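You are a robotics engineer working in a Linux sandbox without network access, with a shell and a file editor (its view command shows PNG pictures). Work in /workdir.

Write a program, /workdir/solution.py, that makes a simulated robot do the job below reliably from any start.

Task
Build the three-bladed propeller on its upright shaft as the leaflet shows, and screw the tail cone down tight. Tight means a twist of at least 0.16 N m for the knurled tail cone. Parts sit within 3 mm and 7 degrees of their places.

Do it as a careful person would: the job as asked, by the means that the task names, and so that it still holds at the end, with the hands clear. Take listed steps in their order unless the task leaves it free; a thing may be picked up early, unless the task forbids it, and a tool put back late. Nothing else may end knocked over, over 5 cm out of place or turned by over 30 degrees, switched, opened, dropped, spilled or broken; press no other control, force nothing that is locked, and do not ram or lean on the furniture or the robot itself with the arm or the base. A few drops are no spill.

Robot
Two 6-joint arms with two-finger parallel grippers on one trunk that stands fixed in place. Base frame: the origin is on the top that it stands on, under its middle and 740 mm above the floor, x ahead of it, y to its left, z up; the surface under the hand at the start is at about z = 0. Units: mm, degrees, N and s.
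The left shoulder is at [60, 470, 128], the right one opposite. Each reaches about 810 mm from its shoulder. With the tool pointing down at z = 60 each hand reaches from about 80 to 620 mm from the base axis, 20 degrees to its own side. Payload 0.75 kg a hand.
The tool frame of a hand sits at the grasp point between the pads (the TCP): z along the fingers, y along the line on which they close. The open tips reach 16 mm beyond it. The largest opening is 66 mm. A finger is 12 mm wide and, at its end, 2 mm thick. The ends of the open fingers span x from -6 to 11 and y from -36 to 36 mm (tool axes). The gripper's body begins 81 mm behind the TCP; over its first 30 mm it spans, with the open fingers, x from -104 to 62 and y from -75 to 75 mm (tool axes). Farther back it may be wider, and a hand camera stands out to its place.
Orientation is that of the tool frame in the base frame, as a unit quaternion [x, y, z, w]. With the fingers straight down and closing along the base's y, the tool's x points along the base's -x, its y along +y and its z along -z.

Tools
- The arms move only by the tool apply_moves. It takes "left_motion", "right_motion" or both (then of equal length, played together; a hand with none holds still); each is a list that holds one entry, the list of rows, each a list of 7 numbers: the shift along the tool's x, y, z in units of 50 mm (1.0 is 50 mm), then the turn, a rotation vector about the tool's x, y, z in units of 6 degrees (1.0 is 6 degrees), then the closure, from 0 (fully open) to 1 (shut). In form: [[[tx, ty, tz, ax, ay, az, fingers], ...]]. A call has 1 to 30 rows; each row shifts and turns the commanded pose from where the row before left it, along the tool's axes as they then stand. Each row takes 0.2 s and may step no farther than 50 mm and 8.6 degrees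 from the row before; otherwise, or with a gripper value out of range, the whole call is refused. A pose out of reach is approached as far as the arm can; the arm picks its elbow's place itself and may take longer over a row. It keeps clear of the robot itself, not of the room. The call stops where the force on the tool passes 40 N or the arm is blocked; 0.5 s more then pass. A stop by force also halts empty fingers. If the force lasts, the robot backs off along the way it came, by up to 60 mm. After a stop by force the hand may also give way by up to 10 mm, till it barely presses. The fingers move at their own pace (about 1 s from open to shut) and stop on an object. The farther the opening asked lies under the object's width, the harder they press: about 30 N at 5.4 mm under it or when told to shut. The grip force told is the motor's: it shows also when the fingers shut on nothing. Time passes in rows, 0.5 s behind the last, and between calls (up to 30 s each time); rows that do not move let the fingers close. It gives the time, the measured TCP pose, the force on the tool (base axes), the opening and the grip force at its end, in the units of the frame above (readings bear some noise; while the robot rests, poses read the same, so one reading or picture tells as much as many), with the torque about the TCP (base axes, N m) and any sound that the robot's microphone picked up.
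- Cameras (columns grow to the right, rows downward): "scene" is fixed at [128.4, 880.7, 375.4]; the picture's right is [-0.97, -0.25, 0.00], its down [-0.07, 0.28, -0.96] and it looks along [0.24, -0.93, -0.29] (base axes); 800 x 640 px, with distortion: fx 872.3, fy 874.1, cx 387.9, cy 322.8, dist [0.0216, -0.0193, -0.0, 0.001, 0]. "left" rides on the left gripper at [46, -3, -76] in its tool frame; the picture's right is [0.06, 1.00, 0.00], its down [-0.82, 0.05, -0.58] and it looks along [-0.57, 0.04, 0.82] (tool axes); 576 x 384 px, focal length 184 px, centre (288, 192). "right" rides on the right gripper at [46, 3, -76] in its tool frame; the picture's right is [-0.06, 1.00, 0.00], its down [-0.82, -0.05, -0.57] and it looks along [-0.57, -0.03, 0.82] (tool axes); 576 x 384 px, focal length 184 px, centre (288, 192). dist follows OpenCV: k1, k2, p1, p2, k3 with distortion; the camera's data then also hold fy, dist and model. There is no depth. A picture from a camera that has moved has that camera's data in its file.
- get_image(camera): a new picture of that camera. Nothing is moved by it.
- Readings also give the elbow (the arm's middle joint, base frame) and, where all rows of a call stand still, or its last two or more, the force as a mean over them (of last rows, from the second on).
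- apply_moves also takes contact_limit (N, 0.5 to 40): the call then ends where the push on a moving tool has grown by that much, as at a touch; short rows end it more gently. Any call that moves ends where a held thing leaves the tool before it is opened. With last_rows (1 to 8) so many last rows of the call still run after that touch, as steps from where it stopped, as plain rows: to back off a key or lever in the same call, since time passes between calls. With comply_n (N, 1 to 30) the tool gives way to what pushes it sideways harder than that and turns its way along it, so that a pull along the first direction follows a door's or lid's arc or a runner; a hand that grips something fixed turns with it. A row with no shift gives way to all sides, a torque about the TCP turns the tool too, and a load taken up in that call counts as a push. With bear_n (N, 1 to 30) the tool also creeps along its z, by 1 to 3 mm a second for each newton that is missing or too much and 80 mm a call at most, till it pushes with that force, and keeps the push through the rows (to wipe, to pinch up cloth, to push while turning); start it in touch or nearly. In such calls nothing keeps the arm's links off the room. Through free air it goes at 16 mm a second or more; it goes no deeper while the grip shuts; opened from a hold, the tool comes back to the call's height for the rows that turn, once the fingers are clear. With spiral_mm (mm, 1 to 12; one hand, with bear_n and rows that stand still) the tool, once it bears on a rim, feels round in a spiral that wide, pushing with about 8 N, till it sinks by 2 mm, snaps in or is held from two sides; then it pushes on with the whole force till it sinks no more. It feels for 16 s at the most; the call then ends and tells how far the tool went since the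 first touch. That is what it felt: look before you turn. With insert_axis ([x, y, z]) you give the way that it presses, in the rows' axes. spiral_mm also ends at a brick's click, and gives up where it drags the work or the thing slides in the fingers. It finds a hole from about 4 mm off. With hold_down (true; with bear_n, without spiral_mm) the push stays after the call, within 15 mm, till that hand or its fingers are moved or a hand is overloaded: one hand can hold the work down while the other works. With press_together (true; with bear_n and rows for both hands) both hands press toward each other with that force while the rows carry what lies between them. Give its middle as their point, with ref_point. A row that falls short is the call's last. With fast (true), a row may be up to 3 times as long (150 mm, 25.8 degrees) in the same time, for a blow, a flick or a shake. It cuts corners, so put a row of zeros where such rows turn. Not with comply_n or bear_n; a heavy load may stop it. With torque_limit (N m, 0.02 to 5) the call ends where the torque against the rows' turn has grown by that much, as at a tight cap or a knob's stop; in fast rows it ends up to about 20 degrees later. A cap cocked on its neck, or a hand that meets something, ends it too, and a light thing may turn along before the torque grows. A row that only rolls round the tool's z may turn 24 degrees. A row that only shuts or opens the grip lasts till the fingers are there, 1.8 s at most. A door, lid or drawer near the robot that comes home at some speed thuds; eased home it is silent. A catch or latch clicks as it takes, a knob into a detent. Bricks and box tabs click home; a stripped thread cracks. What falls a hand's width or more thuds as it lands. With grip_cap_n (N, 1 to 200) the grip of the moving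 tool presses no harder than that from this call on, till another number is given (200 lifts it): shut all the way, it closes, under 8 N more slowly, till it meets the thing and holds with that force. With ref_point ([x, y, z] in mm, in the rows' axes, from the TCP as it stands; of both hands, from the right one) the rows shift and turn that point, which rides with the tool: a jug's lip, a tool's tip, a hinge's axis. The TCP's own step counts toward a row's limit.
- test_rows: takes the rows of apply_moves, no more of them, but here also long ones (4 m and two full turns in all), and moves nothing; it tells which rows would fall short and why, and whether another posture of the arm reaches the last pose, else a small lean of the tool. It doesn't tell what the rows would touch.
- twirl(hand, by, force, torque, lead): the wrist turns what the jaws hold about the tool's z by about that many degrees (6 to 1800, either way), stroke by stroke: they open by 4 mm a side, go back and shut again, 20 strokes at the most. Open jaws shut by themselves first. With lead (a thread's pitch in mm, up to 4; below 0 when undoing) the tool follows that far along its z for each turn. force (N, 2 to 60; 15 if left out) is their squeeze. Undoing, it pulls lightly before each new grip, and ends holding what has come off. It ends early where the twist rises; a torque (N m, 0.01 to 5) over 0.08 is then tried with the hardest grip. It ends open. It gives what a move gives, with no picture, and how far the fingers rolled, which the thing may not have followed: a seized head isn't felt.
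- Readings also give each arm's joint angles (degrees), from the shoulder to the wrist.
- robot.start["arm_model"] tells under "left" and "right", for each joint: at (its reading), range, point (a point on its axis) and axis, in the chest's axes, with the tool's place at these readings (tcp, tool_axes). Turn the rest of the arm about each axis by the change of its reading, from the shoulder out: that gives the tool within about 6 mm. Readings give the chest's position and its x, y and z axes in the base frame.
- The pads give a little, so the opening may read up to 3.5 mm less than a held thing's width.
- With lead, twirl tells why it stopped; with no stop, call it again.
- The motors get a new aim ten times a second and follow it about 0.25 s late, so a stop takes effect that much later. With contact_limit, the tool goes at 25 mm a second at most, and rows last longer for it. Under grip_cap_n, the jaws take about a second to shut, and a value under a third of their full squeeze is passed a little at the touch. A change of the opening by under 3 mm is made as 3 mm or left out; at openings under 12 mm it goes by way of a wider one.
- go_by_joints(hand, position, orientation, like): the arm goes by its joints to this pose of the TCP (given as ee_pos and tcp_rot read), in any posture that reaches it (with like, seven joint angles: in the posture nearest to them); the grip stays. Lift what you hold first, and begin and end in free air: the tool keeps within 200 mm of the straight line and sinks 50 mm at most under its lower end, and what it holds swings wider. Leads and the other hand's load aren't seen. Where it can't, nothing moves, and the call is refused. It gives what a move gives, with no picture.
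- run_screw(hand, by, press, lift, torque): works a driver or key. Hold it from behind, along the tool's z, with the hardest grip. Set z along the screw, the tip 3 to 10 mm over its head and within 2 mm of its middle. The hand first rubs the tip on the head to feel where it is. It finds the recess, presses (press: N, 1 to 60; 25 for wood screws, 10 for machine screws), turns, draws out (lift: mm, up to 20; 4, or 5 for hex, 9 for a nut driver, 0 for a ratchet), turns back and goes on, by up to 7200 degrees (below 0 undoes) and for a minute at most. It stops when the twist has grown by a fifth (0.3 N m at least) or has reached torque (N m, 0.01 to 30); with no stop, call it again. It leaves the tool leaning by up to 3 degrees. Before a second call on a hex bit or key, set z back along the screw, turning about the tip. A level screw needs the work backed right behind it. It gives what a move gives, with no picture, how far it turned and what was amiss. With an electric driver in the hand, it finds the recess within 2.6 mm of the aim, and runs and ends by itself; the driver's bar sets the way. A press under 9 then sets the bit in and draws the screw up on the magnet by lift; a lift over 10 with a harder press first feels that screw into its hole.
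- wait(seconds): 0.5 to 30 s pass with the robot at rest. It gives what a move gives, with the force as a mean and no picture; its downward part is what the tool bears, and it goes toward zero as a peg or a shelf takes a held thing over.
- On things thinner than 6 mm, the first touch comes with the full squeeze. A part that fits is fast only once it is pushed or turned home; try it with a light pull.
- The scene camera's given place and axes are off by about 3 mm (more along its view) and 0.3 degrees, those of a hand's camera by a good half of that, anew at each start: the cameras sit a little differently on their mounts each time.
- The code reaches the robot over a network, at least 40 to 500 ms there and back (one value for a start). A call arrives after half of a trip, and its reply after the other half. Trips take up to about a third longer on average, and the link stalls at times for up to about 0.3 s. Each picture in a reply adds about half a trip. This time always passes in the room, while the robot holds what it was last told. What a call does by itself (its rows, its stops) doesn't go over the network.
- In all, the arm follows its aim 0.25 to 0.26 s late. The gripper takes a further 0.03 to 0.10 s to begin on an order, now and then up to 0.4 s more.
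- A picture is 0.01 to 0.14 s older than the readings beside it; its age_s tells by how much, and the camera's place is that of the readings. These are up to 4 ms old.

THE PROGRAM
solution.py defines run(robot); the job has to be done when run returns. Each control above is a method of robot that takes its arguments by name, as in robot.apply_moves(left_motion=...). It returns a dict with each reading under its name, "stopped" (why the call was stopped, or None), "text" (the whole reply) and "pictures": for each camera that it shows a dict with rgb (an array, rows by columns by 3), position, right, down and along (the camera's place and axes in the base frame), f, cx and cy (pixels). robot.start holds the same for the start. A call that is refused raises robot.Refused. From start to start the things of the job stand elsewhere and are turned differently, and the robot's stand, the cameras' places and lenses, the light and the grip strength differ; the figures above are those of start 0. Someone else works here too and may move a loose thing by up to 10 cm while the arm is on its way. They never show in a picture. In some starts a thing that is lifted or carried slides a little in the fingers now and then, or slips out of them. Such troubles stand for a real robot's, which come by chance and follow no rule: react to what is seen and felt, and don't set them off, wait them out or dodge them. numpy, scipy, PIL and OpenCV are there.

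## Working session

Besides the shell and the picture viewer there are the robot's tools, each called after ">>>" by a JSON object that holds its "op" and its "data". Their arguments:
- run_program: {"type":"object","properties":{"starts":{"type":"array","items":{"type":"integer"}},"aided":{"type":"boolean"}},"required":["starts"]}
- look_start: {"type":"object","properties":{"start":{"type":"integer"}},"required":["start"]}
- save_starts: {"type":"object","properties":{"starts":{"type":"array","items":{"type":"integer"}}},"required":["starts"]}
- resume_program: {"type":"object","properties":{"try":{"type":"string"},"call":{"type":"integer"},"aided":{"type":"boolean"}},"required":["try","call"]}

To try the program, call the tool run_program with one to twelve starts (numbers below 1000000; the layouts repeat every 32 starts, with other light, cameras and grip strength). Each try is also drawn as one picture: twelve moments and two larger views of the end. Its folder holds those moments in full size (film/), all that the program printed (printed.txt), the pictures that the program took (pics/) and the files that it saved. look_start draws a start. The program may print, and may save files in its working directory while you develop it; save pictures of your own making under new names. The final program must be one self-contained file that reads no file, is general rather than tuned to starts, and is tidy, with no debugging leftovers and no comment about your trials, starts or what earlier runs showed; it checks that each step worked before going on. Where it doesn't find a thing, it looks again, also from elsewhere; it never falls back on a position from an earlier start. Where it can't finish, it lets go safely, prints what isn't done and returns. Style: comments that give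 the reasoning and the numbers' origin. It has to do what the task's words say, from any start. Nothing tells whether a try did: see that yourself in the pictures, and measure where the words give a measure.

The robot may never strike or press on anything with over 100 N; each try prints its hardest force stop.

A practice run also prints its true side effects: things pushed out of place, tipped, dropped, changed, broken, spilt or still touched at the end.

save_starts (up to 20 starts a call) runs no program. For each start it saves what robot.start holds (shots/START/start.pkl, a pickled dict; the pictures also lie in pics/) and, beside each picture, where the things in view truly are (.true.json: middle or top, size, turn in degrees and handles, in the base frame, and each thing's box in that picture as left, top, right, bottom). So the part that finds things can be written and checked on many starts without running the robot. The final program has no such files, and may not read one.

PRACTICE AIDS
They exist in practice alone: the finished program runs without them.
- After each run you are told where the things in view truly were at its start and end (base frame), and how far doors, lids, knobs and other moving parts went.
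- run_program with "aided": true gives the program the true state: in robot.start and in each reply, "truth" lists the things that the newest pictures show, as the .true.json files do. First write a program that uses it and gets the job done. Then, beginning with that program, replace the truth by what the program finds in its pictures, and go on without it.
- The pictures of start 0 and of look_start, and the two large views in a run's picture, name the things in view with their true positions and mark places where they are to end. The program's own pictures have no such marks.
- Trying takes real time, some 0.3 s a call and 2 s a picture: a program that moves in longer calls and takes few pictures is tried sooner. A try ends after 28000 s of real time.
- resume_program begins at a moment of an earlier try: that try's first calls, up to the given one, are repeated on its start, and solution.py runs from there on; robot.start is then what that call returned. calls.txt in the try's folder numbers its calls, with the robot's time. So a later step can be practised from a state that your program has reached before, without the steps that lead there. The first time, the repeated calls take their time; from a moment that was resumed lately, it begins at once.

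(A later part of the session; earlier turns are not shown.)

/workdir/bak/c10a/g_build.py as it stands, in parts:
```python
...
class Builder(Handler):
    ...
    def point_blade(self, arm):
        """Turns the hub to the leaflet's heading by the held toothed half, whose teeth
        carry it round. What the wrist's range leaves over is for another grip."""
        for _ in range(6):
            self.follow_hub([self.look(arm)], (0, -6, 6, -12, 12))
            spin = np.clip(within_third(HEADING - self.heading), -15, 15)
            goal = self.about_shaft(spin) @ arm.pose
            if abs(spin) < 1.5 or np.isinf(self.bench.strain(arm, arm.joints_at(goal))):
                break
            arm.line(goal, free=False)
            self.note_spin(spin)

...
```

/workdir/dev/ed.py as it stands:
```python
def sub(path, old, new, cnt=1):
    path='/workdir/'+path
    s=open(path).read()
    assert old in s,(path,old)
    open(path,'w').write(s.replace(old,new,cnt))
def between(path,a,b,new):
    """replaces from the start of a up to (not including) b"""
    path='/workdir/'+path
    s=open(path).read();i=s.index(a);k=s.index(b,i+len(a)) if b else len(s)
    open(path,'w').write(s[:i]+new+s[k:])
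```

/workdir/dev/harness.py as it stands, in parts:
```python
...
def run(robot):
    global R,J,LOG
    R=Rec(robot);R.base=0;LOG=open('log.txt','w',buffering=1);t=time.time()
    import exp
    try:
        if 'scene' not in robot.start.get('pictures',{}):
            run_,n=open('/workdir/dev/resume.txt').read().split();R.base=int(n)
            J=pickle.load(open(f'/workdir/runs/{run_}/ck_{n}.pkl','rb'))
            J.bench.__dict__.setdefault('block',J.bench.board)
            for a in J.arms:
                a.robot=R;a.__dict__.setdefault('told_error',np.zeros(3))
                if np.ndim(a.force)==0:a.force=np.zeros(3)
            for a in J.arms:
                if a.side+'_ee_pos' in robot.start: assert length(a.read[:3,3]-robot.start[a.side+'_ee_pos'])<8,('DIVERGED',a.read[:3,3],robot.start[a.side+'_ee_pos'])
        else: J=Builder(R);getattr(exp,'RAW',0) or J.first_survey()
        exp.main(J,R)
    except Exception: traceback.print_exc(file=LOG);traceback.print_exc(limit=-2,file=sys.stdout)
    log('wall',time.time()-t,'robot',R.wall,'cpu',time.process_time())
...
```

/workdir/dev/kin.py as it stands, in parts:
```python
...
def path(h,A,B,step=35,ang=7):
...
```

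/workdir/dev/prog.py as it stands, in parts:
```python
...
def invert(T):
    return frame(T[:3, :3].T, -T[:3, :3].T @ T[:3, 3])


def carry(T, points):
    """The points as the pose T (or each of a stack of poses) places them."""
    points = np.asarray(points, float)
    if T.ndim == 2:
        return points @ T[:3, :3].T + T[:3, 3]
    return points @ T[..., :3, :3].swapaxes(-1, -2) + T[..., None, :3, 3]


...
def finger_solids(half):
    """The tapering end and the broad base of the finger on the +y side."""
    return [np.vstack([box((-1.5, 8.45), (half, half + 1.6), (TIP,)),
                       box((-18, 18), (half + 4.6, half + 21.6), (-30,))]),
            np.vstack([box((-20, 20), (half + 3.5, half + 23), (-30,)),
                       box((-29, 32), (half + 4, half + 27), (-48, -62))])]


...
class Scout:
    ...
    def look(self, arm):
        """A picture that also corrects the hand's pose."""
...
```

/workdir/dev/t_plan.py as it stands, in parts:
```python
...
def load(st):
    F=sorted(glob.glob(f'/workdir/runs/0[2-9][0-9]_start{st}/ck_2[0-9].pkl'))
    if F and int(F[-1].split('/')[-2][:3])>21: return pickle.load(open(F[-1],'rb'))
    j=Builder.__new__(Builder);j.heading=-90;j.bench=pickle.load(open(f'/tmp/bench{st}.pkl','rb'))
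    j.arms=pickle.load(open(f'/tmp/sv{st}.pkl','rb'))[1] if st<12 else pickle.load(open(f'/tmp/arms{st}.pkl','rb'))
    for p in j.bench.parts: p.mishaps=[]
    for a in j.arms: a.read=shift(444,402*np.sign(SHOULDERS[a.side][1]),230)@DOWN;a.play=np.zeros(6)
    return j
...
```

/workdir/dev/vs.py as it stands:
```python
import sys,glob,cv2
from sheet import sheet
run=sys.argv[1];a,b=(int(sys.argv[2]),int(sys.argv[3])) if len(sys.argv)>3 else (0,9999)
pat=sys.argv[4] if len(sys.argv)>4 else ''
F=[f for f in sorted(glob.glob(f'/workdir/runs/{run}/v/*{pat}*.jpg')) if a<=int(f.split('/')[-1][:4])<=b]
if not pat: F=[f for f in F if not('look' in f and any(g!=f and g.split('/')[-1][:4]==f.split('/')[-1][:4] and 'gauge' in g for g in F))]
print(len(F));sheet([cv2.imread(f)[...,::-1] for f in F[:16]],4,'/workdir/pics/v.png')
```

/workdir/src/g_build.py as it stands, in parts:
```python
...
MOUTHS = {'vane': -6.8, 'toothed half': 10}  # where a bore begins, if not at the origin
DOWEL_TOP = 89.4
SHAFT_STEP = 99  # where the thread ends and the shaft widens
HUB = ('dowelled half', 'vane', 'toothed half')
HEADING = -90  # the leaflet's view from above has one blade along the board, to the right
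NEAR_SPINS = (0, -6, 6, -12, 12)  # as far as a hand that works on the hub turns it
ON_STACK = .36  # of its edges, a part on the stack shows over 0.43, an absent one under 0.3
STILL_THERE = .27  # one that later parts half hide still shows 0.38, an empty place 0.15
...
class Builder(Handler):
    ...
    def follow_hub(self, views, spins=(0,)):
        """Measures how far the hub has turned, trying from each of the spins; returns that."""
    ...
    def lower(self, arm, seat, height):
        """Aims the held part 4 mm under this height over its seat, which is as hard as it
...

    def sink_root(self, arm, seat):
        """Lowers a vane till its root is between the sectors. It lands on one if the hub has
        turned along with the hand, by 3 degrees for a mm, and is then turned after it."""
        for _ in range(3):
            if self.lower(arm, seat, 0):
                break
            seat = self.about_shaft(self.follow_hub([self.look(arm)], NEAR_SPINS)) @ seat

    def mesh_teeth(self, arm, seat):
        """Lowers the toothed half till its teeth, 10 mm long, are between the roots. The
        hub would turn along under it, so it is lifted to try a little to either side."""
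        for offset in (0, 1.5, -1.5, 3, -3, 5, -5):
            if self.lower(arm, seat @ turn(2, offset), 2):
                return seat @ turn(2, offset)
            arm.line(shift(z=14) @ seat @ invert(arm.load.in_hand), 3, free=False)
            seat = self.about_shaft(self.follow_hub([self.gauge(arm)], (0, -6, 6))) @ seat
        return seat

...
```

View /workdir/pics/v.png

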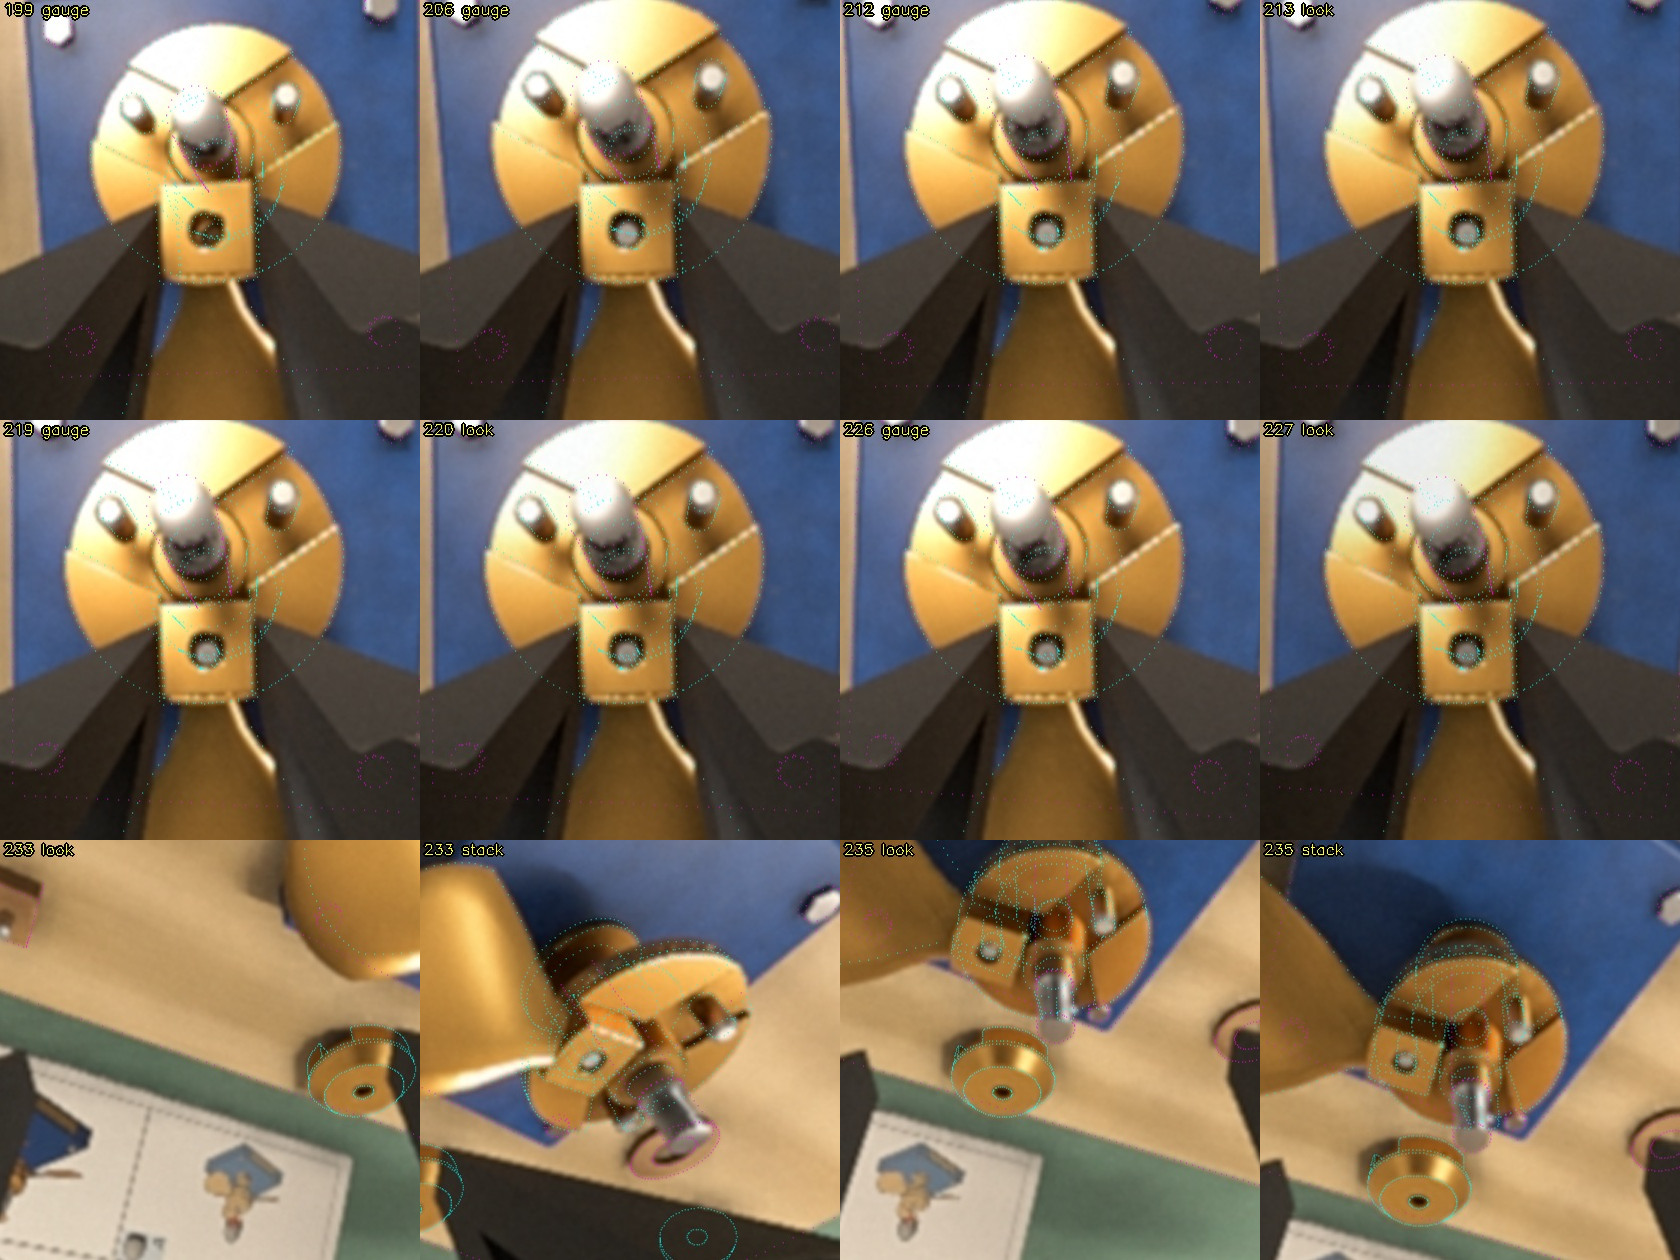

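```bash
cd /workdir; cat > dev/t_vane2.py <<'E'
import re,glob,sys,numpy as np
rows=[]
num=lambda s:np.array(s.split(),float)
for f in sorted(sum((glob.glob(f'/workdir/runs/{r}_start*/log.txt') for r in sys.argv[1:]),[])):
    L=open(f).read().split('\n');seg=None
    for l in L:
        if 'CHECKPOINT' in l: seg=[] if l.endswith('vane') else None
        if seg is not None:
            seg.append(l)
            if '] stack' in l:
                T='\n'.join(seg);seg=None
                m=[num(x) for x in re.findall(r'miss \[(.*?)\]',T)];g=re.findall(r'gauge (\S+) \[(.*?)\] \[(.*?)\]',T);pk=re.findall(r'picked True lean (\d+) grip (\d+)',T)
                pl=re.findall(r'PLAN vane (\w+) cost (\S+) at \[(.*?)\] lean (\d+) grip (\d+)',T)
                if len(m)<3 or not pk: continue
                h=num(g[-1][1]);h0=num(g[0][1]);a=float(pk[0][1]);
                lowest=(16-h[2])*np.cos(np.radians(a))+max(abs(h[0]+1.5),abs(h[0]-8.45))*np.sin(np.radians(a))
                rows.append((lowest,m[-1][2],h0[2],h[2],h[0],a,float(pk[0][0]),'False' in l,f.split('/')[-2],l.split()[0],pl[-1][0],pl[-1][2]))
A=np.array([r[:8] for r in rows],float)
for lo in range(-4,10):
    s=A[(A[:,0]>=lo)&(A[:,0]<lo+1)]
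    if len(s): print(lo,len(s),'end z',np.percentile(s[:,1],[0,50,100]).round(1),'perched',s[:,7].sum())
print('in hand z at pick',np.percentile(A[:,2],[1,10,25,50,75,90,99]))
for lo in range(0,50,10):
    s=A[(A[:,6]>=lo)&(A[:,6]<lo+10)]
    if len(s): print('lean',lo,len(s),np.percentile(s[:,2],[0,10,50,90,100]).round(1))
for r in sorted(rows):
    if r[1]>2.6: print(np.round(r[:7],1),*r[7:])
E
python3 dev/t_vane2.py 034 036 038
```

```text
-4 1 end z [-0.1 -0.1 -0.1] perched 0.0
-2 3 end z [0.2 1.  2.3] perched 0.0
-1 5 end z [-2.2 -1.   0. ] perched 0.0
0 4 end z [-2.1 -0.6  0.4] perched 0.0
1 15 end z [-0.6  0.6  1.6] perched 0.0
2 30 end z [-0.3  0.8  2. ] perched 0.0
3 24 end z [0.6 1.4 2.2] perched 0.0
4 13 end z [1.2 2.4 3.9] perched 1.0
5 7 end z [2.7 3.6 6.6] perched 2.0
6 3 end z [3.3 3.6 4.4] perched 2.0
7 3 end z [5.5 5.6 5.8] perched 0.0
in hand z at pick [10.521 12.07  13.075 14.1   15.1   15.93  19.165]
lean 0 17 [10.4 12.1 13.3 15.9 17.8]
lean 10 57 [11.  12.7 14.5 15.9 19.2]
lean 20 26 [10.5 11.9 13.8 15.2 19.8]
lean 30 8 [10.8 10.9 14.7 16.1 16.2]
[ 4.3  3.  12.5 12.8  3.4 14.  14. ] False 034_start97 [339 right 142. -11.   9.
[ 4.4  2.8 13.8 14.   2.9 29.  26. ] True 038_start123 [279 right  335. -103.   22.
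[ 4.6  2.9 14.  13.1  4.1 20.  16. ] False 034_start94 [463 left 342. -60.  32.
[ 4.7  2.8 13.  13.   4.3 19.  20. ] False 036_start106 [233 right 296. -88.  20.
[ 4.8  3.9 11.7 11.7  5.3  4.   4. ] False 038_start122 [299 right  193. -279.   22.
[ 5.1  3.2 12.8 13.1  3.7 30.   2. ] True 036_start102 [352 left 346.  26.  48.
[ 5.1  3.7 13.  12.6  2.8 20.  20. ] False 036_start107 [243 left 377. 154.  22.
[ 5.4  2.7 12.  11.5  4.1 10.  16. ] False 034_start93 [291 right 473. -18.  22.
[ 5.5  3.4 12.2 12.8  4.4 27.  29. ] False 036_start103 [189 left 379. -27.  22.
[ 5.5  3.6 11.8 11.3  4.9  8.  13. ] False 038_start113 [324 right  423. -134.   23.
[ 5.6  6.6 10.8 11.1  4.2  7.  31. ] True 038_start119 [332 right  195. -186.   11.
[ 5.8  4.5 11.9 11.9  3.  22.  22. ] False 036_start109 [242 right  328. -159.   22.
[ 6.1  3.6 11.9 11.4  4.2 17.  22. ] True 036_start106 [281 left 195. -99.  10.
[ 6.1  3.3 11.  10.5  4.   7.  19. ] False 038_start118 [246 left  176. -179.   10.
[ 6.6  4.4 10.5 11.   3.3 23.  22. ] True 038_start120 [296 right  234. -116.   22.
[ 7.1  5.8 11.  11.3  4.6 29.  30. ] False 038_start123 [235 right  401. -178.   21.
[ 7.5  5.6 12.3 11.3  5.6 28.  30. ] False 034_start91 [224 right  401. -177.   22.
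[ 7.5  5.5 11.3 10.5  5.  22.  21. ] False 036_start102 [417 left  193. -111.   11.
```

```bash
cd /workdir; cat > /tmp/e.py <<'E'
import sys;sys.path.insert(0,'/workdir/dev')
from ed import *
between('src/g_build.py','    def sink_root(','    def mesh_teeth(','''    def sink_root(self, arm, seat):
        """Lowers a vane till it is home or the fingertips meet the sectors beside its root.
        It drops the rest; pushing on would only drag the hub round."""
        fingers = carry(seat @ invert(arm.load.in_hand), finger_solids(arm.half)[0])
        self.lower(arm, seat, max(SECTOR_TOP + 1 - fingers[:, 2].min(), 0))

''')
sub('src/g_build.py','DOWEL_TOP = 89.4\n','DOWEL_TOP, SECTOR_TOP = 89.4, 81\n')
sub('src/g_build.py','''self.follow_hub([self.look(arm)], NEAR_SPINS)''','''self.follow_hub([self.look(arm)], (0, -6, 6, -12, 12))''')
sub('src/g_build.py','''NEAR_SPINS = (0, -6, 6, -12, 12)  # as far as a hand that works on the hub turns it
''','')
E
python3 /tmp/e.py; cat dev/ed.py; grep -n "def sink_root" -A22 src/g_build.py; awk -F'[][ ]' '$2>=26 && $2<=110' runs/038_start114/log.txt | cut -c1-150 | head -50; python3 dev/vs.py 038_start114 28 50
```

```text
def sub(path, old, new, cnt=1):
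    path='/workdir/'+path
    s=open(path).read()
    assert old in s,(path,old)
    open(path,'w').write(s.replace(old,new,cnt))
def between(path,a,b,new):
    """replaces from the start of a up to (not including) b"""
    path='/workdir/'+path
    s=open(path).read();i=s.index(a);k=s.index(b,i+len(a)) if b else len(s)
    open(path,'w').write(s[:i]+new+s[k:])
217:    def sink_root(self, arm, seat):
218-        """Lowers a vane till it is home or the fingertips meet the sectors beside its root.
219-        It drops the rest; pushing on would only drag the hub round."""
220-        fingers = carry(seat @ invert(arm.load.in_hand), finger_solids(arm.half)[0])
221-        self.lower(arm, seat, max(SECTOR_TOP + 1 - fingers[:, 2].min(), 0))
222-
223-    def mesh_teeth(self, arm, seat):
224-        """Lowers the toothed half till its teeth, 10 mm long, are between the roots. The
225-        hub would turn along under it, so it is lifted to try a little to either side."""
226-        for offset in (0, 1.5, -1.5, 3, -3, 5, -5):
227-            if self.lower(arm, seat @ turn(2, offset), 2):
228-                return seat @ turn(2, offset)
229-            arm.line(shift(z=14) @ seat @ invert(arm.load.in_hand), 3, free=False)
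230-            seat = self.about_shaft(self.follow_hub([self.gauge(arm)], (0, -6, 6))) @ seat
231-        return seat
232-
233-    def point_blade(self, arm):
234-        """Turns the hub to the leaflet's heading by the held toothed half, whose teeth
235-        carry it round. What the wrist's range leaves over is for another grip."""
236-        for _ in range(6):
237-            self.follow_hub([self.look(arm)], (0, -6, 6, -12, 12))
238-            spin = np.clip(within_third(HEADING - self.heading), -15, 15)
239-            goal = self.about_shaft(spin) @ arm.pose
[26 0s] stock board [313. -15.] leaflet [  0.03 511.42]
[26 0s]     washer 1.15 [263.4 190.2  20.1] tilt 1.8 xhead 121.0 zhead 111
[26 0s]     toothed half 1.14 [395.5 111.3  12.5] tilt 0.4 xhead 45.1 zhead -33
[26 0s]     vane 1.10 [ 461.6 -242.    22.3] tilt 18.2 xhead 112.4 zhead 175
[26 0s]     vane 1.00 [195.6 -30.4  11.1] tilt 18.2 xhead -128.0 zhead -64
[26 0s]     dowelled half 0.96 [454.4  17.1  11.7] tilt 3.2 xhead -137.2 zhead 167
[26 0s]     vane 0.91 [ 325.7 -230.8   22.5] tilt 14.7 xhead 130.7 zhead -179
[26 0s]     cone 0.80 [437.7 -95.3  31.6] tilt 105.5 xhead 129.2 zhead -52
[26 0s]     bearing 0.70 [197.2 197.8  16. ] tilt 91.5 xhead -22.5 zhead -172
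[26 0s] CHECKPOINT 26 bearing
[28 0s] === PLAN bearing left cost 5.3 at [197. 198.  16.] lean 42 grip 50
[32 0s] sight bearing 0.82 [195.5 197.   17.4] tilt 108.2 xhead 14.4 zhead -179
[33 0s] === PLAN bearing left cost 12.2 at [196. 197.  17.] lean 4 grip 110
[41 90s] grip left 0 -> 13.75 31.9
[41 90s] TROUBLE the fingers missed the bearing
[41 90s] RECOVER bearing 0
[41 90s] CHECKPOINT 41 recover
[52 90s] on_stack bearing 0.11 [ 0.5 -0.1 34.6 -0.6 -1.2 -0. ]
[52 90s] stack []
[77 90s] stock board [313. -15.] leaflet [  0.03 511.42]
[77 90s]     washer 1.16 [263.3 190.1  20.1] tilt 1.1 xhead 0.1 zhead 124
[77 90s]     toothed half 1.14 [395.4 111.3  12.3] tilt 0.7 xhead 163.0 zhead -29
[77 90s]     vane 1.10 [ 461.7 -242.    22.2] tilt 18.3 xhead 112.4 zhead 175
[77 90s]     vane 1.00 [195.5 -30.3  10.9] tilt 18.3 xhead -127.8 zhead -63
[77 90s]     dowelled half 0.96 [454.   17.4  12.3] tilt 2.7 xhead -17.2 zhead -179
[77 90s]     vane 0.93 [ 325.8 -230.7   22.8] tilt 14.4 xhead 130.8 zhead 178
[77 90s]     cone 0.71 [438.  -95.1  31.1] tilt 105.2 xhead 134.9 zhead -52
[77 90s]     bearing 0.64 [198.7 196.6  15.7] tilt 90.7 xhead -67.4 zhead -170
[77 90s] CHECKPOINT 77 bearing
[79 90s] === PLAN bearing left cost 5.2 at [199. 197.  16.] lean 41 grip 50
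[83 90s] sight bearing 0.87 [196.3 197.   18.4] tilt 107.0 xhead 2.3 zhead -172
[84 90s] === PLAN bearing left cost 10.0 at [196. 197.  18.] lean 57 grip 50
[91 188s] grip left 0 -> 10.45 32.2
[93 188s] locate left True play [-1.1  -0.33  0.5  -0.02  0.14 -0.11]
[93 188s] gauge 0.76 [-8.8 -0.1 20.1] [0. 0. 0.]
[93 188s] picked True lean 56 grip 47
[93 188s] start_on
[96 188s] gauge 0.81 [-8.3  0.  20.3] [-0.3  1.4 -0.4]
[104 188s] gauge 0.78 [-8.3  0.1 20.3] [-0.5  1.4 -0.6]
[104 188s] miss [ 0.  -0.8 82.2 -0.   0.4  0.2]
[108 188s] gauge 0.78 [-8.3  0.1 20.3] [-0.5  1.4 -0.6]
[108 188s] miss [-0.4 -0.2 81.6  0.2  0.3 -0.1]
[109 217s] miss [-0.8 -0.2 82.1  0.2  0.3 -0.2]
[110 218s] miss [-1.1  1.  73.8  1.   0.8 -0.3]
10
```

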